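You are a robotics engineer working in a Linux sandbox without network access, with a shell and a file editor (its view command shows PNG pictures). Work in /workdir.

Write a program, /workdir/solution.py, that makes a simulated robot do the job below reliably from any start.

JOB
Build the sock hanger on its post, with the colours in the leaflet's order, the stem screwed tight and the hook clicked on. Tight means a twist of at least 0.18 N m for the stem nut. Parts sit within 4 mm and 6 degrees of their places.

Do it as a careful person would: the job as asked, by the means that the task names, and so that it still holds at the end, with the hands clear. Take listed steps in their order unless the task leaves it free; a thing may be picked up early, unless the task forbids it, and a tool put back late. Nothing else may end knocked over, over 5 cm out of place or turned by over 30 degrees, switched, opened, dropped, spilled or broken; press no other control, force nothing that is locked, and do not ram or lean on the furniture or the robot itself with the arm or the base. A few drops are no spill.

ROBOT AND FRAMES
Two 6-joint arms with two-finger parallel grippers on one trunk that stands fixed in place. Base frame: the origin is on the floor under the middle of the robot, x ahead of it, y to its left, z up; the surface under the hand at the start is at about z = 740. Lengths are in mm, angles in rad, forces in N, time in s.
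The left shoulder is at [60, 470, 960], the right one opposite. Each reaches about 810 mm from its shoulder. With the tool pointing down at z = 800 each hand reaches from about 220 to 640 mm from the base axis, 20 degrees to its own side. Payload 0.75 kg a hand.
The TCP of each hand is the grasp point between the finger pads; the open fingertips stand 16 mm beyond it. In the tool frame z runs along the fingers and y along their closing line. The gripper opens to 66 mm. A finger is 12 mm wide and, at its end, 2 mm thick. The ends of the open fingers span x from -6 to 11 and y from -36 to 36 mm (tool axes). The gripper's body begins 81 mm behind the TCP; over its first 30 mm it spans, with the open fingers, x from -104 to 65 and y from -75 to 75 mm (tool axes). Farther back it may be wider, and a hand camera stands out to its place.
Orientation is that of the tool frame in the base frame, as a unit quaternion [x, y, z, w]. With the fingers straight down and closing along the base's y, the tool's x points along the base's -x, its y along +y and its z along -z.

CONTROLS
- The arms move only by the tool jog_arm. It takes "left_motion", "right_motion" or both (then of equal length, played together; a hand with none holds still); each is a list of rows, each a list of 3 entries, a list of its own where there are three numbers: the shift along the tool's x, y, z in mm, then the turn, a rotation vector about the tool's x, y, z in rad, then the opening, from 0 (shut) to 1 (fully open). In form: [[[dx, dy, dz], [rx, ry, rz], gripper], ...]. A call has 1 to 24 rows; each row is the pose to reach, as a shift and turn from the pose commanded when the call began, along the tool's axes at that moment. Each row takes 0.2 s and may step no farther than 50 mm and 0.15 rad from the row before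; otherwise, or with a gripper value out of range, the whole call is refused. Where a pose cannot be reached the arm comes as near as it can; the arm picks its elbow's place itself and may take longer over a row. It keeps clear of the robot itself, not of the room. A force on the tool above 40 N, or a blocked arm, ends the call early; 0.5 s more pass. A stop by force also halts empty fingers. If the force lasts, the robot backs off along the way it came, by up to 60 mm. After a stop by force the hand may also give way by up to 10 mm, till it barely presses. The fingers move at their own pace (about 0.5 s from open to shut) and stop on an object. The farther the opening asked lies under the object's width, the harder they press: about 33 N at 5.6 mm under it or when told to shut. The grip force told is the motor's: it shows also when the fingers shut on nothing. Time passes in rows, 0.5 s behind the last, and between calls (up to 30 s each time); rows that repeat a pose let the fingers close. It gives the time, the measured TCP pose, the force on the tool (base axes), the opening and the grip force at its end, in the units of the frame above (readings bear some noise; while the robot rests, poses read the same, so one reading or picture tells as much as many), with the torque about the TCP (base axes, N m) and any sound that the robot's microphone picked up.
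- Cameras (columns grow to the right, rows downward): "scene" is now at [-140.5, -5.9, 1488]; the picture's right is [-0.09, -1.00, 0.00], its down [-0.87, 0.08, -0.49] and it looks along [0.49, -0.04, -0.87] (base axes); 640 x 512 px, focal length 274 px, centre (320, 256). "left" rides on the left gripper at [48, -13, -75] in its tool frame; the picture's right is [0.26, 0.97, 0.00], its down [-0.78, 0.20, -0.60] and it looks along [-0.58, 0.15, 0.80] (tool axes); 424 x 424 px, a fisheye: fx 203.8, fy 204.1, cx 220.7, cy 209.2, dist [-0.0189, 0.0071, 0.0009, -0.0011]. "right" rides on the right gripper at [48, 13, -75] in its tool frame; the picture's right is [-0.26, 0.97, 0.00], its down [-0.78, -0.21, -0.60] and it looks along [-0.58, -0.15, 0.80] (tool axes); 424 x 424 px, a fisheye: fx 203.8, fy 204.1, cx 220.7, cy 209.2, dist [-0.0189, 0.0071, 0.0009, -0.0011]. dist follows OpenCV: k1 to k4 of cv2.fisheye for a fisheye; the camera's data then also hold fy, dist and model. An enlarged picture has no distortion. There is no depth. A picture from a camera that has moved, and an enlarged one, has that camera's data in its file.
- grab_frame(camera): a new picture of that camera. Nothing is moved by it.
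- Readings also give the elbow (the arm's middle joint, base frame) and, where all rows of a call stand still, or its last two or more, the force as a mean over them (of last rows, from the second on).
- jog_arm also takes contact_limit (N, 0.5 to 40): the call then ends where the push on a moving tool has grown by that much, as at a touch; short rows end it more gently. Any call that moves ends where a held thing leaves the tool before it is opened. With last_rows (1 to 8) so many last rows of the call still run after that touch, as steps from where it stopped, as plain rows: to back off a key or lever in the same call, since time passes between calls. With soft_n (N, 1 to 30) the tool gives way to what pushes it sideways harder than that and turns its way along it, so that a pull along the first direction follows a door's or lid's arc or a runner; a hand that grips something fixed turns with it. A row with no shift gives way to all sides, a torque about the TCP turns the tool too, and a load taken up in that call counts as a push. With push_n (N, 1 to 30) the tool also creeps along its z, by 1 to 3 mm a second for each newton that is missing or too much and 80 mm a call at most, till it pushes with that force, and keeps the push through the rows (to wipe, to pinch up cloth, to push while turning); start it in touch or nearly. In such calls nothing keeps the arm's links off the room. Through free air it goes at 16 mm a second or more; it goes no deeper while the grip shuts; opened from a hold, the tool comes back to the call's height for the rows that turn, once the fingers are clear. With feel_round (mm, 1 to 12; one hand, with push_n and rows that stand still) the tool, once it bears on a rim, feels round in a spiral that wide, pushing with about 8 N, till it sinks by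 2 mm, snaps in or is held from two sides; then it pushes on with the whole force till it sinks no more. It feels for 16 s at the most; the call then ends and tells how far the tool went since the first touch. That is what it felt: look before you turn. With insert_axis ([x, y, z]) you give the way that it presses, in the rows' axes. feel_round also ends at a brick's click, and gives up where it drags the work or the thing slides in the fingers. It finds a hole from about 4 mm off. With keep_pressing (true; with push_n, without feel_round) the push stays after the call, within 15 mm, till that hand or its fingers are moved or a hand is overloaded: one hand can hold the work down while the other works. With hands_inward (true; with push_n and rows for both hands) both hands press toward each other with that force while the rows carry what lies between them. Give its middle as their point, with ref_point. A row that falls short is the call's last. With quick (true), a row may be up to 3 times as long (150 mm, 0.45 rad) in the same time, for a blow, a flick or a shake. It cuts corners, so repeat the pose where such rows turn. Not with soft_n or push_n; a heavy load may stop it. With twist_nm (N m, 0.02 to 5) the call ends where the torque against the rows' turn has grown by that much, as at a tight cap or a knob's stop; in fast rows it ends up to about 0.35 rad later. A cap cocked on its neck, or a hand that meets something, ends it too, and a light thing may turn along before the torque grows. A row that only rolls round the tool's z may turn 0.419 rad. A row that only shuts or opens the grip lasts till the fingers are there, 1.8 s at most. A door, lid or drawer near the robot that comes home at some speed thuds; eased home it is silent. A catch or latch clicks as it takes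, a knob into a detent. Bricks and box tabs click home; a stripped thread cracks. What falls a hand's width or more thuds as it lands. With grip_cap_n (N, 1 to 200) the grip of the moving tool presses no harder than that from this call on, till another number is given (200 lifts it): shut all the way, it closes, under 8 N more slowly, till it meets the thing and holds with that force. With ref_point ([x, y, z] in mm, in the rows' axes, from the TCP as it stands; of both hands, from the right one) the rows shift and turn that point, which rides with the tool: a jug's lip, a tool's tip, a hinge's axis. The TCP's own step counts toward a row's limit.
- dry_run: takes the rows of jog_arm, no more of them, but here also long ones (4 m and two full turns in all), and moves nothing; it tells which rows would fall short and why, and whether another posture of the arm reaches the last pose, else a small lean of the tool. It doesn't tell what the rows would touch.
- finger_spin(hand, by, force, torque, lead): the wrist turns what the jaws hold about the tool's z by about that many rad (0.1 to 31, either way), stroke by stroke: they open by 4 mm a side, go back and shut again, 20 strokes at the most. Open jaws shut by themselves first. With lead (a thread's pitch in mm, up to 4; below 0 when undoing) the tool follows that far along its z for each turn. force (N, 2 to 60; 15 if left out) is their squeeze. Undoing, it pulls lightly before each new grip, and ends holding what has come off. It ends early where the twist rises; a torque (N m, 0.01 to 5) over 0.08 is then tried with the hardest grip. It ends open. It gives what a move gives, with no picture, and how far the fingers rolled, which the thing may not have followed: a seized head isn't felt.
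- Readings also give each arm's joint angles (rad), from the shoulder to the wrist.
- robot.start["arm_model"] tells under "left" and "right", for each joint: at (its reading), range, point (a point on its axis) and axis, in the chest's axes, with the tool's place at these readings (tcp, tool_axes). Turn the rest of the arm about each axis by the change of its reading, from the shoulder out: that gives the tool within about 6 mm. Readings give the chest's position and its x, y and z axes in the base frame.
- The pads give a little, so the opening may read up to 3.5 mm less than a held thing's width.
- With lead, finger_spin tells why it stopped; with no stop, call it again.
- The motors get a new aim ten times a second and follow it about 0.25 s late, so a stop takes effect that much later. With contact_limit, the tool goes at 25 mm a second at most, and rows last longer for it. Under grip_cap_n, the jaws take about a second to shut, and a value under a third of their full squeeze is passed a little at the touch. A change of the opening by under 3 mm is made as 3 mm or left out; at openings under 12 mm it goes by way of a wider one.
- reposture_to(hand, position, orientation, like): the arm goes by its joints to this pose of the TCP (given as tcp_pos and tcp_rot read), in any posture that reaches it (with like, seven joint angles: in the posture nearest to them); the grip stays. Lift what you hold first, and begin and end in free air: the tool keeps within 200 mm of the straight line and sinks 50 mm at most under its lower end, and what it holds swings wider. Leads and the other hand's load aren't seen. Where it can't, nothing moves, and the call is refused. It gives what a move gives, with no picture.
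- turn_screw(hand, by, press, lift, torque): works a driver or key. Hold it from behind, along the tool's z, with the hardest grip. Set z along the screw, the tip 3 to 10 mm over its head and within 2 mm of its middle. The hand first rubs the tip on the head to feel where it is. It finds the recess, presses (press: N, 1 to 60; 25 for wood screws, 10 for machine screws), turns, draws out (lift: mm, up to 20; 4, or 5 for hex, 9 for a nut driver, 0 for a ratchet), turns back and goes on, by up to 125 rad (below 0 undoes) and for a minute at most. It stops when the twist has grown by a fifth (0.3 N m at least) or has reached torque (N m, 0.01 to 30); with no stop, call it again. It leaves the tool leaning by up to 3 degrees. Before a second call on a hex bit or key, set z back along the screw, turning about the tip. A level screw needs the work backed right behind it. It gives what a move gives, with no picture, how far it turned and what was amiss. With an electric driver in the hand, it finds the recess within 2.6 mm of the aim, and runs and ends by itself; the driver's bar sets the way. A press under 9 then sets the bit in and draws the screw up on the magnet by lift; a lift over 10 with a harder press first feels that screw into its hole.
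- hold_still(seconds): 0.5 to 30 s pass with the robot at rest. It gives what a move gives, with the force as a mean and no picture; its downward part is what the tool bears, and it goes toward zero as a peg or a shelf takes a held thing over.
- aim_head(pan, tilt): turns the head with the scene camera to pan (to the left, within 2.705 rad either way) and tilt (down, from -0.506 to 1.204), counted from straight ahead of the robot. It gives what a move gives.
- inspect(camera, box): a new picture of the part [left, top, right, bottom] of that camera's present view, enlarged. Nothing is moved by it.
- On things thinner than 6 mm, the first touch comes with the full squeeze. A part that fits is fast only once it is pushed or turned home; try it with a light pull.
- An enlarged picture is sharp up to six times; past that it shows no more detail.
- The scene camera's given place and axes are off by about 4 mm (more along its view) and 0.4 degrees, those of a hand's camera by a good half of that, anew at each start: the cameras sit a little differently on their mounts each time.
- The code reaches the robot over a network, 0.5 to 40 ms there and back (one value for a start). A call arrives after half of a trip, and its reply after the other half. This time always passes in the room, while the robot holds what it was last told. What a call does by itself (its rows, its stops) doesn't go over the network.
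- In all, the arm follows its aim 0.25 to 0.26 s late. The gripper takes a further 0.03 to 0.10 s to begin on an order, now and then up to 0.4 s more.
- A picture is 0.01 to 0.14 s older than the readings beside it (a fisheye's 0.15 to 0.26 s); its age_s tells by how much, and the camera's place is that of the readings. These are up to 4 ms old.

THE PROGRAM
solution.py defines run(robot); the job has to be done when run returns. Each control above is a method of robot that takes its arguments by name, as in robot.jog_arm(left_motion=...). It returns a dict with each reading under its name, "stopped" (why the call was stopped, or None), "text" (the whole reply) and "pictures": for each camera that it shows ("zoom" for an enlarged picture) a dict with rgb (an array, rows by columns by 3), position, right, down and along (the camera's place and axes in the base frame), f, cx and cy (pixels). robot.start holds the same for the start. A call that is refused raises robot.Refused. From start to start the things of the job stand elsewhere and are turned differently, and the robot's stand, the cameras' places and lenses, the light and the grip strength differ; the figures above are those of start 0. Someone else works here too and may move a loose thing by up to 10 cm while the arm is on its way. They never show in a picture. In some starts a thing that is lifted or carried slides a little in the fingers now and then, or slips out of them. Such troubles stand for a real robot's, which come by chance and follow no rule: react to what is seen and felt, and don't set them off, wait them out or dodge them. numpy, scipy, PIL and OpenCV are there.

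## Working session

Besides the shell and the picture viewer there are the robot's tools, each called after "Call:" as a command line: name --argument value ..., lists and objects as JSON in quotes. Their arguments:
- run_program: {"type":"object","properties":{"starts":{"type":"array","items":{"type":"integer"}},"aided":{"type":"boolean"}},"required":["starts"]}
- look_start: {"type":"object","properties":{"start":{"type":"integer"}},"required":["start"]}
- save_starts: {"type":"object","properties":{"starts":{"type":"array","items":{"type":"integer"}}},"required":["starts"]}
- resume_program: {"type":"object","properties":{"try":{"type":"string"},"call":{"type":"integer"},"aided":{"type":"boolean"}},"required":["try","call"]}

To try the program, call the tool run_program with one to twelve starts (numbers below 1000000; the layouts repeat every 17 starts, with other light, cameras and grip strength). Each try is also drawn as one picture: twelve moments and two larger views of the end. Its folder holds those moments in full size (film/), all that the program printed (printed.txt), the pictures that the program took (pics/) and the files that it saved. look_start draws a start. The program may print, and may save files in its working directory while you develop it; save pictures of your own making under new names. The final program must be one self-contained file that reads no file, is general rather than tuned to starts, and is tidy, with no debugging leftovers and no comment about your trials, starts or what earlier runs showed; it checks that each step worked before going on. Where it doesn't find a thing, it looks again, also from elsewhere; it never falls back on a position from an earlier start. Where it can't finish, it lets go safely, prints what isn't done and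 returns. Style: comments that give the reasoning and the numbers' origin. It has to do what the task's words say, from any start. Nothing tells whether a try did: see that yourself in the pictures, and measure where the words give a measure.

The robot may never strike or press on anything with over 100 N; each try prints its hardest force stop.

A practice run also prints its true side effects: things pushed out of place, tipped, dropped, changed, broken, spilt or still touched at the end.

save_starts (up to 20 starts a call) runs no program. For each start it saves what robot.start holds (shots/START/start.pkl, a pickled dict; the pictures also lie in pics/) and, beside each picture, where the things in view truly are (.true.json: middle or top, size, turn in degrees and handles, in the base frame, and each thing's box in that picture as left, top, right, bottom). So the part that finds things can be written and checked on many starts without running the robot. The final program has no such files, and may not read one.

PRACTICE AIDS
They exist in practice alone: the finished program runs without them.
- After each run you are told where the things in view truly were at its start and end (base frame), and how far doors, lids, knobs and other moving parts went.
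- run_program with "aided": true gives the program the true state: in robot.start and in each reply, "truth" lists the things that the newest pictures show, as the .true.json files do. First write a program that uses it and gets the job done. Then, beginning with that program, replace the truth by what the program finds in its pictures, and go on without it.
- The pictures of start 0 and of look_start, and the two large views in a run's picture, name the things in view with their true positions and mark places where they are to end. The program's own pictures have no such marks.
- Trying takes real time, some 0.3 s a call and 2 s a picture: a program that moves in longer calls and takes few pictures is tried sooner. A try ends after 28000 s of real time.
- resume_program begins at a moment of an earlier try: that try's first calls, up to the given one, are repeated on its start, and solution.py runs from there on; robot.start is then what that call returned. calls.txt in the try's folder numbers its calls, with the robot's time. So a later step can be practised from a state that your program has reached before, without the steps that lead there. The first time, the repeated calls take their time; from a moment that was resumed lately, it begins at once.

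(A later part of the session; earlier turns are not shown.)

```bash
cd /workdir && cat src/c_arm.py src/d_parts.py
```

```text
# ---------------------------------------------------------------------------
# Arm kinematics; the lengths follow from the joint points in robot.start["arm_model"]
# ---------------------------------------------------------------------------

UPPER_ARM, FOREARM, WRIST_TO_TCP, UPPER_BEND = 305.94, 300.0, 199.7, 0.1974
# The joints' ranges less a margin. The wrist stays bent, since its neighbours spin round
# when it passes through straight, and so does the elbow (0.197 is straight).
JOINT_LOW = np.array([-2.9, -1.7, 0.34, -2.9, 0.22, -3.02])
JOINT_HIGH = np.array([2.9, 1.15, 3.0, 2.9, 2.12, 3.02])


def shoulder(side):
    """side is +1 for the right arm and -1 for the left, whose rolling joints count the other way."""
    return np.array([60.0, -470.0 * side, 960.0])


def joint_frames(side, q):
    q = np.moveaxis(np.asarray(q, float), -1, 0)
    waist = shift(*shoulder(side)) @ rot_z(side * q[0])
    elbow = waist @ rot_y(q[1] + UPPER_BEND) @ shift(z=UPPER_ARM) @ rot_y(q[2] - UPPER_BEND)
    wrist = elbow @ rot_z(side * q[3]) @ shift(z=FOREARM) @ rot_y(q[4])
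    return waist, elbow, wrist, wrist @ rot_z(side * q[5]) @ shift(z=WRIST_TO_TCP)


def forward(side, q):
    return joint_frames(side, q)[3]


def jacobian(side, q):
    waist, elbow, wrist, tool = joint_frames(side, q)
    joints = ((waist, 2, side), (waist, 1, 1), (elbow, 1, 1), (elbow, 2, side), (wrist, 1, 1), (wrist, 2, side))
    axes = np.array([F[:3, k] * sign for F, k, sign in joints])
    levers = np.array([tool[:3, 3] - F[:3, 3] for F, _, _ in joints])
    return np.c_[np.cross(axes, levers), axes].T


def inverse(side, T):
    """The elbow-up joint angles for T; beyond reach, those of the stretched arm."""
    w = T[..., :3, 3] - WRIST_TO_TCP * T[..., :3, 2] - shoulder(side)
    d = np.linalg.norm(w, axis=-1)
    down = np.arccos(w[..., 2] / d)
    upper = down - np.arccos(np.clip((UPPER_ARM ** 2 + d * d - FOREARM ** 2) / (2 * UPPER_ARM * d), -1, 1))
    fore = down + np.arccos(np.clip((FOREARM ** 2 + d * d - UPPER_ARM ** 2) / (2 * FOREARM * d), -1, 1))
    M = rot_y(-fore) @ rot_z(-heading(w)) @ T
    return np.stack([side * heading(w), upper - UPPER_BEND, fore - upper + UPPER_BEND,
                     side * np.arctan2(M[..., 1, 2], M[..., 0, 2]), np.arccos(np.clip(M[..., 2, 2], -1, 1)),
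                     side * np.arctan2(M[..., 2, 1], -M[..., 2, 0])], -1)


def joint_room(q):
    return np.minimum(q - JOINT_LOW, JOINT_HIGH - q).min(-1)


def tool_at(p, towards, lean):
    """Fingers down at p, leaning by lean towards a heading; the camera is on the side they lean from."""
    return shift(*p) @ rot_z(towards) @ rot_y(np.pi - lean)


def eased(rows):
    """Shares 0..1 of a move that takes so many rows at full pace; a long one starts and ends slower."""
    n = max(1, int(np.ceil(rows)))
    steps = np.r_[0.5, np.ones(n - 1), 0.5] if n > 2 else np.ones(n)
    return np.cumsum(steps) / steps.sum()


# ---------------------------------------------------------------------------
# One hand: true poses in, rows out
# ---------------------------------------------------------------------------

FULL_OPENING = 66.0
# What makes the true pose differ from the one read: six joint zeros, the sag of the three
# pitching joints, and the camera's seat (shift and turn). Their likely sizes:
ERROR_SIZES = np.r_[np.array([1.2, 1.2, 1.2, 2.5, 2.5, 2.5, 0.4, 0.4, 0.4]) * DEG, [2.0] * 3, [0.25 * DEG] * 3]
# How far a joint's command has to lead it (rad) to keep it sliding against its friction,
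# backward and forward, as measured in free air. Each hand refines its own copy as it goes.
SLIDING_LEAD = np.array([[-0.003, -0.033, -0.014, -0.002, -0.004, -0.002],
                         [0.003, -0.003, 0.002, 0.002, 0.001, 0.002]])
LEAD_PLAY = np.array([0.003, 0.015, 0.01, 0.001, 0.004, 0.001])


class Link:
    """The robot's calls, and the newest reply that had readings."""

    def __init__(self, robot):
        self.robot, self.reply = robot, robot.start

    def call(self, name, **arguments):
        try:
            self.reply = getattr(self.robot, name)(**arguments)
        except self.robot.Refused as refusal:
            raise Trouble(f"{name} was refused: {refusal}")
        return self.reply

    def enlarge(self, camera, uv, margin, least):
        """An enlarged picture that holds these pixels of the camera, at least least pixels high."""
        size = np.array(self.robot.start["pictures"][camera]["rgb"].shape[1::-1], float)
        low, high = np.clip(uv.min(0) - margin, 0, size), np.clip(uv.max(0) + margin, 0, size)
        half = size / 2 * min(1.0, max(((high - low) / size).max(), least / size[1]))
        middle = np.clip((low + high) / 2, half, size - half)
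        box = np.r_[middle - half, middle + half].round().astype(int).tolist()
        return View(self.robot.inspect(camera=camera, box=box)["pictures"]["zoom"])


class Hand:
    def __init__(self, link, name):
        self.link, self.name, self.side = link, name, 1 if name == "right" else -1
        self.errors = np.zeros(len(ERROR_SIZES))
        self.fix = np.eye(4)                  # what the cameras add to the error model at this place
        self.lead = SLIDING_LEAD.copy()
        self.command = None                   # the commanded pose, while it is known
        self.opening = self.width
        self.load = None                      # the thing in the fingers
        self.lens = link.reply["pictures"][name]
        self.mount = inv(self.reading) @ View(self.lens).camera

    def told(self, key):
        return self.link.reply[f"{self.name}_{key}"]

    @property
    def width(self):
        return float(self.told("grip_width"))

    @property
    def reading(self):
        return pose(Rotation.from_quat(self.told("tcp_rot")).as_matrix(), self.told("tcp_pos"))

    @property
    def joints(self):
        """The joint readings, sharpened by the TCP reading, which has the finer digits."""
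        q = np.delete(np.array(self.told("joint angles"), float), 2)
        J = jacobian(self.side, q)[:3] / 0.1
        miss = (self.reading[:3, 3] - forward(self.side, q)[:3, 3]) / 0.1
        return q + np.linalg.solve(J.T @ J + np.eye(6) / 0.0006 ** 2, J.T @ miss)

    def offsets(self, q, errors=None):
        errors = self.errors if errors is None else errors
        pitch = np.cumsum(q[..., [1, 2, 4]], -1) + [UPPER_BEND, 0, 0]
        return errors[:6] + (np.sin(pitch) * errors[6:9]) @ np.eye(6)[[1, 2, 4]]

    def pose_at(self, q):
        return self.fix @ forward(self.side, q + self.offsets(q))

    def joints_for(self, T):
        q = inverse(self.side, inv(self.fix) @ T)
        return q - self.offsets(q - self.offsets(q))

    def room(self, T):
        """By how much (rad) the joints stay inside their limits at T; below 0 it is out of reach."""
        q = self.joints_for(T)
        return np.minimum(joint_room(q), joint_room(q + self.offsets(q) * [0, 0, 1, 0, 0, 0]))

    @property
    def at(self):
        return self.pose_at(self.joints)

    def true_camera(self, q, given, errors):
        return (forward(self.side, q + self.offsets(q, errors)) @ inv(forward(self.side, q))
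                @ given @ nudged(np.eye(4), errors[9:]))

    @property
    def eye(self):
        """The camera's true pose in the tool frame."""
        return self.mount @ nudged(np.eye(4), self.errors[9:])

    # -- pictures -----------------------------------------------------------

    def pixels(self, P):
        """Fisheye pixels of points given in the tool frame."""
        Q = apply(inv(self.eye), P)
        angle = np.arctan2(np.hypot(Q[:, 0], Q[:, 1]), Q[:, 2])
        angle = angle * (1 + self.lens["dist"][0] * angle ** 2 + self.lens["dist"][1] * angle ** 4)
        return unit(Q[:, :2]) * (self.lens["f"] * angle)[:, None] + [self.lens["cx"], self.lens["cy"]]

    def look(self, points, margin=12):
        """An enlarged picture round the points. Its camera is the true one; .tool is the hand's pose."""
        uv = self.pixels(apply(inv(self.at), np.atleast_2d(points)))
        view = self.link.enlarge(self.name, uv, margin, 75)
        view.given, view.joints = view.camera, self.joints
        view.camera = self.fix @ self.true_camera(view.joints, view.given, self.errors)
        view.tool = self.at
        return view

    # -- motion -------------------------------------------------------------

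    def aim(self, q):
        """Command these joint angles outright, which also tells the pose that rows count from."""
        self.command = None
        T = forward(self.side, np.maximum(q, [-9, -9, UPPER_BEND + 0.07, -9, -9, -9]))
        self.link.call("reposture_to", hand=self.name, position=T[:3, 3].tolist(),
                       orientation=Rotation.from_matrix(T[:3, :3]).as_quat().tolist(),
                       like=list(self.told("joint angles")))
        self.command = T

    def commanded(self):
        """The commanded pose. No reading tells it, so after a stop it is set anew where the hand is."""
        if self.command is None:
            self.aim(self.joints + self.lead.mean(0))
        return self.command

    def send(self, poses, **options):
        """Command these poses (as the motors count), a row each. Returns why it stopped, or None."""
        for start in range(0, len(poses), 24):
            chunk = poses[start:start + 24]
            rows = [[S[:3, 3].tolist(), rotvec(S).tolist(), float(np.clip(self.opening / FULL_OPENING, 0, 1))]
                    for S in inv(self.commanded()) @ chunk]
            stopped = self.link.call("jog_arm", **{self.name + "_motion": rows}, **options)["stopped"]
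            self.command = None if stopped or "push_n" in options else chunk[-1]
            if stopped:
                return stopped
        return None

    def play(self, aims, **options):
        """Command these joint angles, with more rows put in where a step is too long for one."""
        poses, last = [], self.commanded()
        for T in forward(self.side, np.maximum(aims, [-9, -9, UPPER_BEND + 0.07, -9, -9, -9])):
            d = gap(last, T)
            n = int(max(norm(d[:3]) / 48, norm(d[3:]) / 0.145)) + 1
            poses += [nudged(last, d * (i + 1) / n) for i in range(n)]
            last = T
        return self.send(poses, **options)

    def leading(self, path):
        """The commands that take the joints along a path, each led by what its friction takes."""
        way = np.clip(np.diff(np.vstack([self.joints, path]), axis=0) / 0.0004, -1, 1)
        middle = self.lead.mean(0)
        return path + middle + way * (self.lead[1] - middle), way[-1]

    def follow(self, path, **options):
        """Move along a path of joint angles through free air, and learn from where it ends."""
        aims, way = self.leading(np.array(path))
        # Joints left under load creep on, so the command ends in the middle of their friction.
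        stopped = self.play(np.vstack([aims, aims[-1], path[-1] + self.lead.mean(0)]), **options)
        if stopped:
            raise Trouble(f"the {self.name} arm was stopped: {stopped}")
        miss = path[-1] - self.joints
        for j in np.nonzero((np.abs(way) == 1) & (np.abs(miss) < 0.02))[0]:
            self.lead[int(way[j] > 0), j] += 0.5 * np.clip(miss[j], -0.004, 0.004)
        self.lead = np.clip(self.lead, SLIDING_LEAD - LEAD_PLAY, SLIDING_LEAD + LEAD_PLAY)

    def line(self, target, pace=20.0, start=None):
        """Joint angles along the straight way to target, pace mm a row at most, eased at both ends."""
        start = self.at if start is None else start
        d = gap(start, target)
        shares = eased(max(norm(d[:3]) / pace, norm(d[3:]) / (0.004 * pace + 0.02)))
        return self.joints_for(np.array([nudged(start, d * s) for s in shares]))

    def swing(self, a, b, pace=40.0):
        """From joint angles a to b with every joint turning evenly: it keeps within reach and limits."""
        marks = forward(self.side, np.linspace(a, b, 7))
        steps = np.array([gap(A, B) for A, B in zip(marks, marks[1:])])
        rows = 6 * max(np.linalg.norm(steps[:, :3], axis=1).max() / pace,
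                       np.linalg.norm(steps[:, 3:], axis=1).max() / (0.0035 * pace))
        return a + np.outer(eased(rows), b - a)

    def settle(self, target, tolerance=0.7, tries=4):
        """Small moves until the TCP reads within tolerance of target. Returns what is left (mm)."""
        for _ in range(tries):
            d = gap(self.at, target)
            if norm(d[:3]) < tolerance and norm(d[3:]) < (0.3 + 0.5 * tolerance) * DEG:
                break
            self.aim(self.leading(self.joints_for(target)[None])[0][0])
        return norm(gap(self.at, target)[:3])

    def grip(self, opening, rows=1, **options):
        self.opening = opening
        return self.send([self.commanded()] * rows, **options)


# ---------------------------------------------------------------------------
# The parts; their sizes are fitted to enlarged pictures from several sides
# ---------------------------------------------------------------------------

TABLE = 740.0
HUB_LEVEL = 823.0             # the hub's top face, which is the origin of its frame
SOCKET_RADIUS, SOCKET_HALF = 30.55, 6.27
BOSS_TOP, STUD_RADIUS, STUD_TOP = 14.4, 3.85, 48.0
# A peg arm's origin lies on its tenon's axis, level with the bar's underside; x runs along the bar.
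BAR_END, BAR_TOP, BAR_HALF, TENON = 138.0, 14.0, 6.0, 22.0
# Disc, nut and hook have their origin at the mouth of their hole and z along it.
DISC_RADIUS, DISC_PLATE, DISC_BOSS, DISC_TOP = 40.0, 3.6, 14.0, 18.0
NUT_RADIUS, NUT_BODY, NUT_COLLAR, NUT_TOP = 14.2, (20.0, 46.0), 52.0, 66.0
CAP_RADIUS, CAP_TOP, WIRE_RADIUS = 9.0, 22.0, 3.7
COLOURS = ("blue", "green", "yellow", "pink")


def hub_shape():
    hub = Shape("white")
    hub.prism(polygon(8, 41 / np.cos(22.5 * DEG), 22.5 * DEG), -20, 0, edges="ts")
    hub.cylinder(15.9, 0, BOSS_TOP).cylinder(STUD_RADIUS, BOSS_TOP, STUD_TOP, edges="st")
    for k in range(8):
        square = polygon(4, SOCKET_HALF * 2 ** 0.5, 45 * DEG) + [SOCKET_RADIUS, 0]
        square = apply(rot_z(k * 45 * DEG), np.c_[square, np.zeros(4)])
        for a, b in zip(square, np.roll(square, 1, 0)):
            hub.line(a, b, unit(square.mean(0) - (a + b) / 2))
    return hub


def post_shape():
    """The cup that holds the hub, and the foot plate under it, in the hub's frame."""
    post = Shape("wood").prism(polygon(8, 50 / np.cos(22.5 * DEG), 22.5 * DEG), -83, -20, edges="")
    return post.box((-56, 56), (-56, 56), (-83, -72), edges="")


def arm_shape(colour):
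    arm = Shape(colour, 1.2)
    arm.rounded_box((-BAR_HALF, BAR_END), (-BAR_HALF, BAR_HALF), (0, BAR_TOP), 0.8)
    arm.rounded_box((-BAR_HALF, BAR_HALF), (-BAR_HALF, BAR_HALF), (-TENON, 1.5), 0.8, (2, 1))
    arm.painted = 2
    for x in (69, 123):                                   # the two clothes pegs
        arm.box((x - 7, x + 7), (-10, 10), (-58, -3), edges="")
    return arm


def rack_shape():
    """The stretch of a rack that belongs to one peg arm, in that arm's frame."""
    rack = Shape("wood").box((-19, 19), (-22, 22), (-72, -1.5), edges="")
    return rack.box((-26, 96), (-22, 22), (-72, -60), edges="")


def board_shape():
    """The small board with two upright pins that lies about on the table."""
    board = Shape("red wood").box((-35, 35), (-75, 75), (0, 8), edges="t")
    board.painted = 1
    for y in (-40, 40):
        board.cylinder(4, 8, 23, shift(y=y), "")
    return board


def disc_shape():
    disc = Shape("white").cylinder(DISC_RADIUS, 0, DISC_PLATE, edges="bt")
    return disc.cylinder(DISC_BOSS, DISC_PLATE, DISC_TOP, edges="ts").ring(4.4, DISC_TOP, hole=True)


def nut_shape():
    nut = Shape("teal", 1.0).cylinder(10.9, 0, NUT_BODY[0], edges="bs").ring(3.8, 0, hole=True)
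    nut.cylinder(NUT_RADIUS, *NUT_BODY, edges="s").ring(13.7, NUT_BODY[0]).ring(13.7, NUT_BODY[1])
    return nut.cylinder(8.4, NUT_BODY[1], NUT_COLLAR, edges="ts").cylinder(3.9, NUT_COLLAR, NUT_TOP, edges="ts")


def hook_shape():
    """The wire leaves the cap along z, bends off towards x and curls back over the axis."""
    hook = Shape("white", 1.0).cylinder(CAP_RADIUS, 0, CAP_TOP)
    a = np.linspace(60, 302, 10) * DEG
    wire = np.vstack([CAP_TOP * EZ, 35.7 * EZ, np.c_[20.4 * np.sin(a), 0 * a, 66.5 - 20.4 * np.cos(a)]])
    for a, b in zip(wire, wire[1:]):
        along = unit(b - a)
        hook.cylinder(WIRE_RADIUS, 0, norm(b - a), pose(np.c_[np.cross(EY, along), EY, along], a), "s")
    return hook


@functools.lru_cache(None)
def gripper_shape(width):
    """Fingers, rail, wrist and both cameras in the tool frame, as the other hand's camera shows them."""
    gripper = Shape("white", halo=1.5)
    levels = ((16, (-1, 6), (0, 2)), (-55, (-30, 26), (6.8, 28)), (-75, (-30, 26), (6.8, 35)))
    for s in (1, -1):
        gripper.solid([(x, s * (width / 2 + y), z) for z, xs, ys in levels for x in xs for y in ys])
    gripper.box((-24, 24), (-77, 77), (-104, -77), edges="")
    gripper.box((-42, 30), (-40, 40), (-200, -77), edges="")
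    gripper.box((-112, -42), (-24, 24), (-142, -90), edges="")
    return gripper.box((30, 64), (-25, 25), (-100, -78), edges="")


HUB, POST, RACK, BOARD = hub_shape(), post_shape(), rack_shape(), board_shape()
DISC, NUT, HOOK = disc_shape(), nut_shape(), hook_shape()
# The leaflet is an A3 sheet that leans back by 30 degrees; x runs up the sheet from its foot.
LEAFLET = Shape("white", 5.0).box((0, 300), (-212, 212), (-2, 0), edges="t")
LEAFLET_LEAN = rot_y(-60 * DEG)
# The table's top, and the black platform on which the arms stand.
FURNITURE = Shape("wood").box((-500, 1200), (-900, 900), (500, TABLE), edges="")
FURNITURE.box((-500, 175), (-900, 900), (TABLE, 835), edges="")
FOREARM_SHAPE = Shape("white").box((-45, 45), (-45, 45), (-40, FOREARM), edges="")
ARMS = {colour: arm_shape(colour) for colour in COLOURS}

# The ways each part can lie: a pose, and the turns about the vertical that make a difference.
ALL_ROUND = np.arange(0, 360, 10) * DEG
HUB_RESTS = [(shift(z=HUB_LEVEL), [0.0])]
# In a rack an arm droops by 2 degrees and points away from the robot.
RACK_RESTS = [(shift(z=809.5) @ rot_y(2 * DEG), np.arange(-75, 76, 5) * DEG)]
FALLEN_RESTS = [(shift(z=TABLE + 7) @ rot_x(s * 90 * DEG), np.arange(0, 360, 6) * DEG) for s in (1, -1)]
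BOARD_RESTS = [(shift(z=TABLE), np.arange(0, 180, 6) * DEG)]
DISC_RESTS = [(shift(z=TABLE), [0.0])]
NUT_RESTS = [(shift(z=TABLE + NUT_RADIUS) @ rot_y(90 * DEG), ALL_ROUND)]
HOOK_RESTS = [(shift(z=TABLE + CAP_RADIUS + 1) @ rot_y(94 * DEG) @ rot_z(s * 90 * DEG), ALL_ROUND) for s in (1, -1)]
```

```bash
cd /workdir && cat src/e_world.py src/f_survey.py
```

```text
# ---------------------------------------------------------------------------
# The things in the room, and ways between them
# ---------------------------------------------------------------------------

class Thing:
    def __init__(self, name, shape, T=None, rests=(), grasps=None):
        self.name, self.shape, self.rests, self.grasps = name, shape, rests, grasps
        self.T = T                            # where it stands; None in a hand or while lost
        self.held = None                      # its pose in the tool frame, while a hand has it
        self.mounted = False


def clearance(P, pad, obstacles, most=30.0):
    """For each set of points in P, how far it stays from the obstacles beyond each point's pad."""
    flat, pad = P.reshape(-1, 3), np.broadcast_to(pad, P.shape[:-1]).ravel()
    far, reach = np.full(len(flat), float(most)), most + pad.max()
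    columns = flat.T.copy()
    for shape, T in obstacles:
        corners = apply(T, shape.corners)
        low, high = corners.min(0) - reach, corners.max(0) + reach
        near = np.nonzero(columns[2] < high[2])[0]
        for k in range(3):
            near = near[(columns[k, near] > low[k]) & (columns[k, near] < high[k])]
        if len(near):
            far[near] = np.minimum(far[near], shape.distance(apply(inv(T), flat[near]), reach) - pad[near])
    return far.reshape(P.shape[:-1]).min(-1)


def gripper_clearance(tools, width, obstacles):
    """The farther a point is from the TCP, the less surely it is placed: its pad is 4 % of that."""
    skin = gripper_shape(round(width)).skin
    return clearance(apply(tools, skin), 0.04 * np.linalg.norm(skin, axis=1), obstacles)


def hand_clearance(hand, tools, width, obstacles, load=None):
    """The clearance of gripper, forearm and a load (shape, pose in the tool frame) at these poses."""
    elbows = joint_frames(hand.side, inverse(hand.side, tools))[1]
    least = np.minimum(gripper_clearance(tools, width, obstacles),
                       clearance(apply(elbows, np.outer(np.arange(0, FOREARM, 40), EZ)), 50, obstacles))
    if load is not None:
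        least = np.minimum(least, clearance(apply(tools @ load[1], load[0].skin), 0, obstacles))
    return least


def arm_bodies(hand, T, width):
    """The hand's gripper and forearm as obstacles, with the tool at T."""
    return [(gripper_shape(round(width)), T), (FOREARM_SHAPE, joint_frames(hand.side, inverse(hand.side, T))[1])]


def raised(hand, T, height):
    """T lifted, and drawn in towards the shoulder as far as it takes to keep it in reach."""
    T = shift(z=height) @ T
    w = T[:3, 3] - WRIST_TO_TCP * T[:3, 2] - shoulder(hand.side)
    most = np.sqrt(max(598 ** 2 - w[2] ** 2, 0))
    return shift(*-polar(max(0.0, norm(w[:2]) - most) * min(1, height / 30), heading(w))) @ T


class World:
    def __init__(self, robot):
        self.link = Link(robot)
        self.hands = [Hand(self.link, "left"), Hand(self.link, "right")]
        self.things = [Thing("furniture", FURNITURE, np.eye(4))]

    def add(self, *description, **more):
        self.things.append(Thing(*description, **more))
        return self.things[-1]

    def other(self, hand):
        return self.hands[hand is self.hands[0]]

    def standing(self, *but):
        return [(thing.shape, thing.T) for thing in self.things if thing.T is not None and thing not in but]

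    def bodies(self, hand):
        """A hand with its load, as it is now."""
        load = [(hand.load.shape, hand.at @ hand.load.held)] if hand.load else []
        return arm_bodies(hand, hand.at, hand.width) + load

    def route(self, hand, target, margin=14.0):
        """Joint angles to target: up, across and down, as low as keeps the margin. None if blocked."""
        obstacles = self.standing() + self.bodies(self.other(hand))
        load = hand.load and (hand.load.shape, hand.load.held)
        width = max(hand.width, hand.opening)
        ends = np.array([hand.at, target])
        at_ends = np.minimum(hand_clearance(hand, ends, width, obstacles, load), margin) - 1.5

        def free(path):
            """Near either end it needs no more clearance than that end has."""
            fine = np.vstack([path, (path[1:] + path[:-1]) / 2])
            tools = hand.pose_at(fine)
            away = np.linalg.norm(tools[:, None, :3, 3] - ends[:, :3, 3], axis=2)
            need = np.minimum((at_ends + 0.15 * np.maximum(away - 30, 0)).min(1), margin)
            return (hand_clearance(hand, tools, width, obstacles, load) >= need).all()

        rises = []
        for T, q in zip(ends, (hand.joints, hand.joints_for(target))):
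            rises.append([q[None]])
            for height in (30, 60, 90, 120, 160, 210):
                step = hand.joints_for(raised(hand, T, height))
                rise = np.vstack([rises[-1][-1], step])
                if (joint_room(step) < min(joint_room(q), 0) - 0.03 or np.abs(step - rise[-2]).max() > 0.7
                        or not free(rise[-2:])):
                    break
                rises[-1].append(rise)
        for up, down in sorted(itertools.product(*rises), key=lambda pair: len(pair[0]) + len(pair[1])):
            across = np.vstack([up[-1], hand.swing(up[-1], down[-1])])
            if free(across):
                return np.vstack([up[1:], across[1:], down[-2::-1]])
        return None

    def go(self, hand, target):
        """Move a hand through free air. Where the way is blocked, it goes by the parking places."""
        hand.fix = np.eye(4)
        path = self.route(hand, target)
        for blocker in (self.other(hand), hand):
            if path is None:
                self.park(blocker)
                path = self.route(hand, target)
        if path is None:
            raise Trouble(f"no free way for the {hand.name} hand")
        hand.follow(path)

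    def park(self, hand):
        """Beside the work and above everything, where the hand hides nothing from the head."""
        hand.fix = np.eye(4)
        target = tool_at([330, -480 * hand.side, 1000], 0, 0)
        if norm(gap(hand.at, target)[:3]) > 20:
            path = self.route(hand, target)
            path = self.route(hand, target, 3.0) if path is None else path
            if path is None:
                raise Trouble(f"the {hand.name} hand is hemmed in")
            hand.follow(path)


# ---------------------------------------------------------------------------
# Finding the things from the head, reading the leaflet, calibrating the arms
# ---------------------------------------------------------------------------

WORK_AREA = ((200, 860), (-640, 640))     # the part of the table that the hands can reach
FOUND = 0.5                               # true fits score 0.6 to 0.8, false ones under 0.45


def head_views(world):
    """The head's whole picture, and enlarged ones that cover the work area."""
    for hand in world.hands:
        world.park(hand)
    whole = View(world.link.robot.grab_frame(camera="scene")["pictures"]["scene"])
    boxes = [list(itertools.product((240, 800), (y - 240, y + 240), (TABLE, 830))) for y in (-350, 0, 350)]
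    return whole, [world.link.enlarge("scene", whole.project(box), 0, 85) for box in boxes]


def distinct(fits, least=FOUND):
    """The good fits, without those that are the same thing again."""
    kept = []
    for fit in fits:
        if fit.score > least and all(norm(gap(fit.T, other.T)[:3]) > 100 for other in kept):
            kept.append(fit)
    return kept


def find_leaflet(world, whole, hub):
    """The leaflet is the big white sheet behind the hub. Returns its pose and a close picture."""
    sheet = np.array(list(itertools.product(np.arange(-30, 330, 24), np.arange(-240, 241, 24), [0])))
    on = (np.abs(sheet[:, 0] - 150) < 150) & (np.abs(sheet[:, 1]) < 212)
    feet = np.array(list(itertools.product(np.arange(170, 500, 8), np.arange(-300, 301, 8), [0])))
    feet = feet + [*hub[:2, 3], TABLE]
    white = sample(whole.likeness("white"), whole.project(feet[:, None] + apply(LEAFLET_LEAN, sheet)))
    T = shift(*feet[np.argmax(white[:, on].mean(1) - white[:, ~on].mean(1))]) @ LEAFLET_LEAN
    view = world.link.enlarge("scene", whole.project(apply(T, LEAFLET.corners)), 10, 85)
    fit = refine(LEAFLET, T, spread([10, 10, 4], [1, 2, 6]), [view], sigmas=(16, 8, 4, 2, 1.2))
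    if fit.score < FOUND:
        raise Trouble("the leaflet is not in sight")
    return fit.T, view


def read_leaflet(view, T):
    """The colours in the order of the steps, each with the heading of its two sockets.

    Steps 2 to 5 each show their part in the panel's corner; the view from above shows the star,
    its top being the side away from the robot. The places are in mm on the sheet.
    """
    def colours(patches):
        tints = []
        for patch in patches:
            L = np.log(sample(view.rgb, view.project(apply(T, patch))[None])[0] + 6)
            chroma = L[:, ::2] - L[:, 1:2]
            tint = chroma - np.median(chroma, 0)          # against the paper round the print
            tints.append(unit(np.linalg.norm(tint, axis=1) @ tint))
        match = np.array(tints) @ unit([CHROMA[colour][1] for colour in COLOURS]).T
        order = max(itertools.permutations(range(4)), key=lambda order: match[range(4), order].sum())
        if match[range(4), order].min() < 0.6:
            raise Trouble("the leaflet's colours cannot be made out")
        return [COLOURS[k] for k in order]

    square = np.array(list(itertools.product(np.arange(-7, 7.1, 0.7), np.arange(-9, 9.1, 0.7), [0])))
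    steps = colours([square + place for place in ((260, 9, 0), (260, -92, 0), (260, -193, 0), (173, 111, 0))])
    ray = np.array(list(itertools.product(np.r_[-33:-13, 14:34], np.arange(-4.5, 4.6, 0.5), [0])))
    star = colours([apply(shift(44, -101) @ rot_z(k * 45 * DEG), ray) for k in range(4)])
    return [(colour, star.index(colour) * 45 * DEG) for colour in steps]


def fit_errors(hands, sightings, hub):
    """The arms' errors and the hub's place that make all sightings of the hub agree."""
    def errors(x, hand):
        return x[3:].reshape(2, -1)[hands.index(hand)] * ERROR_SIZES

    def hub_at(x):
        return shift(*x[:2]) @ hub @ rot_z(x[2] * DEG)

    def misses(x):
        # A sighting is good to about 0.4 mm and 0.2 degrees.
        return np.concatenate([x[3:], x[:3] / 20] + [
            gap(hub_at(x), hand.true_camera(q, given, errors(x, hand)) @ seen) / np.repeat([0.4, 0.2 * DEG], 3)
            for hand, q, given, seen in sightings])

    start = np.concatenate([np.zeros(3)] + [hand.errors / ERROR_SIZES for hand in hands])
    x = least_squares(misses, start, loss="soft_l1").x
    for hand in hands:
        hand.errors = errors(x, hand)
    return hub_at(x)


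def calibrate(world, hub):
    """Each hand looks at the hub from several sides. Returns the hub's pose as both agree on it."""
    sightings = []
    for hand in world.hands:
        towards, count = heading(hub[:3, 3] - shoulder(hand.side)), 0
        for turn, lean, back, up, roll in ((0, 20, 90, 85, 0), (45, 30, 60, 80, 0), (-45, 30, 60, 80, 0),
                                           (0, 35, 50, 75, 0), (0, 5, 130, 70, 0), (25, 15, 180, 95, 0),
                                           (-20, 20, 110, 90, 0), (0, 10, 170, 110, 0)):
            way = towards + turn * DEG * hand.side
            T = tool_at(hub[:3, 3] - polar(back, way, -up), way, lean * DEG) @ rot_z(roll * DEG)
            if count == 5 or hand.room(T) < 0.05:
                continue
            world.go(hand, T)
            view = hand.look(apply(hub, HUB.corners), 12 if count else 35)
            hiders = [(gripper_shape(round(hand.width)), view.tool)]
            fit = locate(HUB, hub, spread(15, 5), [view], hiders, 15 if count else 45, 2 if count else 5)
            if fit.score > FOUND:
                count += 1
                sightings.append((hand, view.joints, view.given, inv(view.camera) @ fit.T))
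                hub = fit_errors(world.hands, sightings, hub)
        if count < 3:
            raise Trouble(f"the {hand.name} hand's camera does not find the hub")
        world.park(hand)
    return hub
```

```bash
cd /workdir && cat src/g_grasps.py dev/spy.py dev/base.py dev/fake.py dev/build.py dev/e6.py dev/t6.py
```

```text
# ---------------------------------------------------------------------------
# Choosing grasps
# ---------------------------------------------------------------------------

APPROACH = 55.0               # from here the hand looks at a thing, then goes straight to it
PICK_GAP, RELEASE_GAP = 18.0, 8.0     # by how much the fingers are wider than the thing


class Grasp:
    """The tool's pose in a thing's frame, the thing's width there, and what speaks against it."""

    def __init__(self, T, width, cost, mounts):
        self.T, self.width, self.cost = T, width, cost
        self.mounts = mounts                  # whether the thing may be pushed home by it


def pinches(shape, point, closing, approach, width, leans, spins=(0,), depths=(10,), cost=0.0, mounts=True):
    """Grasps across a point: leaning about the closing line, spun about z, the camera to either side.

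    depth is how far beyond the TCP the point lies between the fingers; their tips are at 16.
    """
    grasps = []
    for lean, spin, depth, flip in itertools.product(leans, spins, depths, (1, -1)):
        axes = np.c_[np.cross(closing, approach), closing, approach] * [flip, flip, 1]
        T = rot_z(spin * DEG) @ pose(axes, point) @ rot_y(flip * lean * DEG) @ shift(-2.5, 0, -depth)
        grasps.append(Grasp(T, width, cost + 0.05 * (depth - min(depths)), mounts))
    free = gripper_clearance(stack(grasps), width + RELEASE_GAP, [(shape, np.eye(4))]) > 1.5
    return [grasp for grasp, ok in zip(grasps, free) if ok]


def stack(grasps):
    return np.array([grasp.T for grasp in grasps])


def arm_grasps():
    """Over the tenon, where a push does not tip the bar; farther out or flat, only to pass it on."""
    bar, grasps = ARMS["blue"], []
    for x, cost in ((3, 0.0), (10, 0.3), (17, 0.7), (25, 1.2)):
        grasps += pinches(bar, (x, 0, 9), EY, -EZ, 12, range(-50, 56, 5), cost=cost)
    for x, cost in ((96, 0.0), (130, 0.3)):
        grasps += pinches(bar, (x, 0, 7), EY, -EZ, 12, range(-60, 61, 15), cost=cost, mounts=False)
    for x, way in itertools.product((40, 96), (EY, -EY)):
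        grasps += pinches(bar, (x, 0, 7), EZ, way, 14, range(-30, 31, 15), depths=(13,), cost=1, mounts=False)
    return grasps


def lying_grasps(shape, z, width, depths):
    """Across a round part; those that come from its upper end can stand it upright."""
    spins = range(0, 360, 15)
    return (pinches(shape, (0, 0, z), EY, -EZ, width, range(35, 71, 5), spins, depths)
            + pinches(shape, (0, 0, z), EY, -EZ, width, range(75, 136, 15), spins, depths, mounts=False))


ARM_GRASPS = arm_grasps()
DISC_GRASPS = pinches(DISC, (0, 0, 12.5), EY, -EZ, 2 * DISC_BOSS, range(0, 46, 5), range(0, 360, 15))
NUT_GRASPS = lying_grasps(NUT, 33, 2 * NUT_RADIUS, (7, 11))
HOOK_GRASPS = lying_grasps(HOOK, 12, 2 * CAP_RADIUS, (11, 13))


def strain(hand, stages):
    """The cost of going through these stages (first axis) of tool poses; infinite if it can't."""
    q = hand.joints_for(stages)
    room = hand.room(stages).min(0)
    smooth = np.abs(np.diff(q, axis=0, prepend=q[:1])).max((0, -1)) < 0.9
    # A nearly straight elbow or wrist has to turn far for a small correction.
    cost = 4 * np.maximum(0.25 - room, 0) + np.maximum(0.6 - q[..., 4].min(0), 0)
    return np.where((room > 0.02) & smooth, cost, np.inf)


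def crowding(hand, costs, stages, widths, obstacles):
    """Adds to the finite costs what nearness to obstacles at these stages costs."""
    costs = costs.copy()
    for width in np.unique(widths):
        which = np.isfinite(costs) & (widths == width)
        if which.any():
            least = np.min([hand_clearance(hand, tools[which], width, obstacles) for tools in stages], 0)
            costs[which] += np.where(least > 0.3, 0.3 * np.maximum(3 - least, 0) + 0.01 * (30 - least), np.inf)
    return costs


def pick_costs(hand, T, grasps, obstacles):
    """For each grasp, the cost of taking a thing at T and lifting it."""
    tools = T @ stack(grasps)
    stages = np.array([tools @ shift(z=-APPROACH), tools, shift(z=30) @ tools])
    costs = strain(hand, stages) + [grasp.cost for grasp in grasps]
    return crowding(hand, costs, stages[:2], np.array([grasp.width + PICK_GAP for grasp in grasps]), obstacles)


class Seat:
    """Where a part belongs. Each way is a list of the part's poses on its way in, up to its release."""

    def __init__(self, T, ways, references):
        self.T, self.ways = T, T @ np.array(ways)
        self.proud = np.array(ways)[:, -1, 2, 3]      # how far short of home each way ends
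        self.references = references          # the things that show the cameras where the seat is

    def costs(self, hand, grasps, obstacles):
        """By way and grasp, the cost of mounting the part and drawing the hand back."""
        tools = np.swapaxes(self.ways, 0, 1)[:, :, None] @ stack(grasps)
        stages = np.concatenate([tools, tools[-1:] @ shift(z=-25)])
        costs = strain(hand, stages) + [grasp.cost if grasp.mounts else np.inf for grasp in grasps]
        costs += 0.1 * self.proud[:, None]
        # Of the many ways of a round part, only each grasp's best few are worth a closer look.
        costs[costs > np.sort(costs, 0)[min(3, len(costs) - 1)]] = np.inf
        widths = np.broadcast_to([grasp.width + RELEASE_GAP for grasp in grasps], costs.shape)
        return crowding(hand, costs, stages[-2:], widths, obstacles)


HANDOVER_GAP = 16.0           # the least that the two grippers stay apart


def plan_handover(giver, gives, give_costs, taker, takes, take_costs, obstacles):
    """The cheapest way from one hand's grasps to the other's: (cost, give, take, thing's pose, approach)."""
    give_costs = give_costs + [10.0 * (grasp.mounts and len(gives) > 1) for grasp in gives]
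    best = [np.argsort(costs)[:min(60, np.isfinite(costs).sum())] for costs in (give_costs, take_costs)]
    if not len(best[0]) or not len(best[1]):
        return None
    gives, takes = [gives[k] for k in best[0]], [takes[k] for k in best[1]]
    offered, taken = stack(gives), stack(takes)
    backs = np.array([np.eye(4)] + [shift(*APPROACH * unit([x, 0, -1])) for x in (0, 1, -1)])
    apart = np.array([gripper_clearance(taken[:, None] @ backs, takes[0].width + PICK_GAP, [(gripper_shape(24), T)])
                      for T in offered])
    # The taker comes straight on where it can, else aslant from the side away from the giver.
    back = 1 + np.argmax(apart[..., 1:] - [0, 4, 4], -1)
    apart = np.minimum(apart[..., 0], np.take_along_axis(apart, back[..., None], -1)[..., 0])
    pairs = np.add.outer(give_costs[best[0]], take_costs[best[1]])
    pairs += np.where(apart > HANDOVER_GAP, 0.05 * (30 - apart) + 0.3 * (back > 1), np.inf)
    # The meeting is in front of the robot and above the hanger, with the thing as upright as may be.
    choices = list(itertools.product((290, 350), (-80, 0, 80), range(0, 360, 15), (0, 25, -25), (0, 45, -45, 90, -90)))
    x, y, yaw, pitch, roll = np.array(choices, float).T
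    meetings = rot_z(yaw * DEG) @ rot_y(pitch * DEG) @ rot_x(roll * DEG)
    meetings[:, :3, 3] = np.c_[x, y, 0 * x + 985] - meetings[:, :3, :3] @ offered[:, :3, 3].mean(0) / 2
    ease = [np.array([strain(hand, meetings @ np.array([T, T @ shift(z=-APPROACH)])[:, None]) for T in tools])
            for hand, tools in ((giver, offered), (taker, taken))]
    total = pairs[..., None] + ease[0][:, None] + ease[1] + (np.abs(pitch) + np.abs(roll)) / 60
    for k in np.argsort(total, None)[:60]:
        i, j, m = np.unravel_index(k, total.shape)
        if not np.isfinite(total[i, j, m]):
            break
        tools = meetings[m] @ offered[i], meetings[m] @ taken[j]
        if taker.room(tools[1] @ backs[back[i, j]]) > 0 and all(
                hand_clearance(hand, T[None], 30, obstacles + arm_bodies(mate, U, 24))[0] > HANDOVER_GAP - 2
                for hand, T, mate, U in ((giver, tools[0], taker, tools[1]), (taker, tools[1], giver, tools[0]))):
            return total[i, j, m], gives[i], takes[j], meetings[m], backs[back[i, j]]
    return None


TILT, BIAS = 8 * DEG, 2.5


def cornered(side, x, y, z, tilt=TILT):
    """A peg arm's pose in its seat's frame, tipped so that its tenon's inner corner on one side is lowest.

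    That corner lies x and y inside the socket's corner, and z above the hub's top.
    """
    place = shift(x - SOCKET_HALF, side * (SOCKET_HALF - y), z)
    return place @ rot_y(-tilt) @ rot_x(-side * tilt) @ shift(BAR_HALF, -side * BAR_HALF, TENON)


def arm_seat(hub, angle):
    """Fingers that would meet the hub's boss let go with the tenon half in, and then press it home."""
    ways = [[cornered(side, BIAS, BIAS, 20), cornered(side, -4, -4, -5), shift(z=TENON - 5), shift(z=proud)]
            for side in (1, -1) for proud in (0, 10)]
    return Seat(hub.T @ rot_z(angle) @ shift(SOCKET_RADIUS), ways, [hub])


def stud_seat(hub, level, rise, references):
    """A seat on the hub's axis, where the part may be turned any way."""
    ways = [[rot_z(spin) @ shift(z=rise), rot_z(spin)] for spin in np.arange(0, 360, 15) * DEG]
    return Seat(hub.T @ shift(z=level), ways, references)


# ---- development logging ----
import pickle
np.set_printoptions(precision=2, suppress=True, linewidth=200)
LOG = []
def note(tag, **k): LOG.append(dict(tag=tag, **k))
def pack(v):
    d = {k: x for k, x in v.__dict__.items() if k not in ('smooth', '_likeness')}
    d['rgb'] = v.rgb.astype(np.uint8)
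    return d
def fmt(d): return '%s mm %s deg' % (np.round(d[:3], 2), np.round(d[3:] / DEG, 2))
def save(): pickle.dump(LOG, open('log.pkl', 'wb'))
import glob, pickle, json, sys, time
for _f in sorted(glob.glob('/workdir/src/[a-y]_*.py')): exec(compile(open(_f).read(),_f,'exec'))
np.set_printoptions(precision=2, suppress=True, linewidth=200)
def draw(view, items, hiders=(), sc=1):
    im=view.rgb.astype(np.uint8)[:,:,::-1].copy()
    if sc!=1: im=cv2.resize(im,None,fx=sc,fy=sc,interpolation=cv2.INTER_CUBIC)
    for shape,T in items:
        t=Trace(shape,T,view,hiders)
        for (u,v),k in zip((t.uv+0.5)*sc-0.5,t.kind):
            cv2.circle(im,(int(u*16),int(v*16)),12,[(255,0,0),(0,0,255),(0,255,0)][k],-1,cv2.LINE_AA,4)
    return im
def sheet(ims,cols,out='/workdir/pics/m.png',sc=1):
    ims=[cv2.resize(i,None,fx=sc,fy=sc,interpolation=cv2.INTER_AREA) for i in ims] if sc!=1 else ims
    H=max(i.shape[0] for i in ims);W=max(i.shape[1] for i in ims); rows=(len(ims)+cols-1)//cols
    g=np.zeros((rows*H,cols*W,3),np.uint8)
    for k,i in enumerate(ims): g[k//cols*H:k//cols*H+i.shape[0],k%cols*W:k%cols*W+i.shape[1]]=i
    cv2.imwrite(out,g)
def label(im,t):
    cv2.putText(im,t,(3,16),0,0.55,(0,0,0),3); cv2.putText(im,t,(3,16),0,0.55,(0,255,255),1); return im
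def reading(r,h): return pose(Rotation.from_quat(r[h+'_tcp_rot']).as_matrix(), r[h+'_tcp_pos'])
def fmt(d): return '%s mm %s deg'%(np.round(d[:3],2),np.round(d[3:]/DEG,2))
def measure(make, x0, data, iters=4, sigma=1.5, hiders=None):
    """data: list of [views, T]; shape parameters x and poses are fitted together"""
    x=np.array(x0,float)
    for it in range(iters):
        S=make(x); A=np.eye(len(x))*1e-2; b=np.zeros(len(x))
        for n,d in enumerate(data):
            hd=hiders[n] if hiders else ()
            f=refine(S,d[1],d[0],d[1],d[2] if len(d)>2 else spread(10,10),hd,sigmas=(4,2,sigma)); d[1]=f.T
            Js=[];Gs=[];es=[];ws=[]
            for v in d[0]:
                t=Trace(S,f.T,v,hd)
                if len(t.P)<5: continue
                t.search(10); off,sure,J=t.residuals(f.T,sigma*(2 if it<iters-2 else 1))
                G=np.zeros((len(off),len(x)))
                for k in range(len(x)):
                    y=x.copy(); y[k]+=0.01
                    P2=make(y).edges(apply(inv(f.T),v.camera[:3,3]))[0] if False else CACHE(make,y).edges(apply(inv(f.T),v.camera[:3,3]))[0]
                    from scipy.spatial import cKDTree
                    dd,ii=cKDTree(P2).query(t.P); dP=(P2[ii]-t.P)/0.01; dP[dd>0.05]=0
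                    G[:,k]=((dP@f.T[:3,:3].T)*J[:,:3]).sum(1)
                Js.append(J);Gs.append(G);es.append(off);ws.append(sure)
            J=np.vstack(Js);G=np.vstack(Gs);e=np.concatenate(es);w=np.concatenate(ws)[:,None]
            Hp=np.linalg.inv(J.T@(J*w)+np.linalg.inv(d[2] if len(d)>2 else spread(10,10)))
            A+=G.T@(G*w)-G.T@(J*w)@Hp@J.T@(G*w); b+=G.T@(w[:,0]*e)-G.T@(J*w)@Hp@J.T@(w[:,0]*e)
        x+=np.linalg.solve(A,b)
    print('x',x,'sd',np.sqrt(np.diag(np.linalg.inv(A))))
    return x
_c={}
def CACHE(make,y):
    k=(id(make),tuple(y))
    if k not in _c: _c[k]=make(y)
    return _c[k]
def unpack(d):
    v=View.__new__(View); v.__dict__.update(d); v.rgb=d['rgb'].astype(np.float32); v.smooth=cv2.GaussianBlur(v.rgb,(0,0),0.9); v._likeness={}; return v
def load(run):
    import os
    d=sorted(glob.glob('/workdir/runs/%s*'%run))[0]
    return pickle.load(open(d+'/log.pkl','rb'))
def scatter(series,W=420,H=330,title=''):
    im=np.full((H,W,3),255,np.uint8); A=np.vstack([np.c_[x,y] for x,y,c in series if len(x)]); lo,hi=A.min(0),A.max(0); lo,hi=lo-(hi-lo)*.05-1e-6,hi+(hi-lo)*.05+1e-6
    P=lambda x,y:(int((x-lo[0])/(hi[0]-lo[0])*W),int(H-(y-lo[1])/(hi[1]-lo[1])*H))
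    for k in(0,1):
        st=10**np.floor(np.log10((hi[k]-lo[k])/3)); st*=5 if (hi[k]-lo[k])/st>20 else 2 if (hi[k]-lo[k])/st>10 else 1
        for t in np.arange(np.ceil(lo[k]/st),hi[k]/st)*st:
            a,b=(P(t,lo[1]),P(t,hi[1])) if k==0 else (P(lo[0],t),P(hi[0],t))
            cv2.line(im,a,b,(120,)*3 if abs(t)<1e-9 else (220,)*3); cv2.putText(im,'%g'%t,(a[0]+1,a[1]-2),0,.38,(0,0,0))
    for x,y,c in series:
        for a,b in zip(x,y): cv2.circle(im,P(a,b),3,c,-1)
    cv2.putText(im,title,(40,14),0,.5,(0,0,0)); cv2.rectangle(im,(0,0),(W-1,H-1),(0,0,0)); return im
exec(open('/workdir/dev/base.py').read())
class FakeRobot:
    class Refused(Exception): pass
    def __init__(s,n): s.start=pickle.load(open('/workdir/shots/%d/start.pkl'%n,'rb'))
def layout(n):
    W=World(FakeRobot(n)); things=[]
    for f in glob.glob('/workdir/shots/%d/pics/*.true.json'%n):
        for t in json.load(open(f))['things']:
            if not any(t['name']==u['name'] and t['centre']==u['centre'] for u in things): things.append(t)
    W.arms=[]
    for t in things:
        x,y,z=t['centre']; a=t['yaw']*DEG; n_=t['name']
        if 'peg arm' in n_:
            c=n_.split()[0]; T=shift(x,y,0)@rot_z(a)@shift(-66)@RACK_RESTS[0][0]
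            W.arms.append(W.add(c,ARMS[c],T,grasps=ARM_GRASPS)); W.add('rack',RACK,T@rot_y(-2*DEG))
        elif 'hub' in n_: W.hub=W.add('hub',HUB,shift(x,y,823)); W.add('post',POST,W.hub.T); W.add('leaflet',LEAFLET,shift(x+215,y,740)@LEAFLET_LEAN)
        elif 'disc' in n_: W.disc=W.add('disc',DISC,shift(x,y,740),DISC_RESTS,DISC_GRASPS)
        elif 'nut' in n_: W.nut=W.add('nut',NUT,shift(x,y)@rot_z(a+np.pi)@shift(-33)@NUT_RESTS[0][0],NUT_RESTS,NUT_GRASPS)
        elif 'hook' in n_: W.hook=W.add('hook',HOOK,shift(x,y,z-747)@rot_z(a-np.pi/2)@shift(-45)@HOOK_RESTS[0][0],HOOK_RESTS,HOOK_GRASPS)
        elif 'board' in n_: W.add('board',BOARD,shift(x,y,740)@rot_z(a+np.pi/2))
    return W
def gname(g): 
    z=g.T[:3,2]; p=apply(g.T,[2.5,0,10]); return 'x%.0f/%+.0f%s'%(p[0],np.arctan2(z[0],-z[2])/DEG,'t' if g.T[0,0]<0 else 'o')
import glob, sys
files = sorted(glob.glob('/workdir/src/[a-y]_*.py')) + (sys.argv[1:] or ['/workdir/src/z_run.py'])
open('/workdir/solution.py', 'w').write(''.join(open(f).read() for f in files))
compile(open('/workdir/solution.py').read(), 'solution.py', 'exec')

def run(robot):
    W = World(robot)
    whole, tiles = head_views(W); note('scene', view=pack(whole))
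    for v in tiles[:3]: note('tile', view=pack(v))
    hub = search(HUB, HUB_RESTS, tiles, [], WORK_AREA, 4)[0].T
    T, v = find_leaflet(W, whole, hub); note('leaf', view=pack(v)); print(read_leaflet(v, T))
    save()
exec(open('/workdir/dev/fake.py').read())
def lean(g): return np.arccos(-g.T[2,2])/DEG
for n in eval(sys.argv[1]):
    W=layout(n); out='%2d'%n; t=time.time()
    now={p:W.standing(p) for p in (W.disc,W.nut,W.hook)}
    for k,arm in enumerate(W.arms): arm.T=arm_seat(W.hub,k*45*DEG).T
    for p,seat in ((W.disc,stud_seat(W.hub,14.4,45,[])),(W.nut,stud_seat(W.hub,32.4,28,[])),(W.hook,stud_seat(W.hub,84.4,30,[]))):
        out+=' | %s'%p.name
        for h in W.hands:
            pc=pick_costs(h,p.T,p.grasps,W.standing(p)); ok=np.isfinite(pc); pn=np.isfinite(pick_costs(h,p.T,p.grasps,now[p]))
            if not ok.any() and not pn.any(): continue
            out+=' %s now %d later %d'%(h.name[0],pn.sum(),ok.sum())
            if ok.any():
                G=[g for g,o in zip(p.grasps,ok) if o]; d=pc[ok]+seat.costs(h,G,W.standing(p)).min(0); k=d.argmin()
                out+=' direct %.1f (%.0f)'%(d[k],lean(G[k])) if np.isfinite(d[k]) else ' NODIRECT'
        p.T=seat.T
    print(out,'%.0fs'%(time.time()-t))
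```

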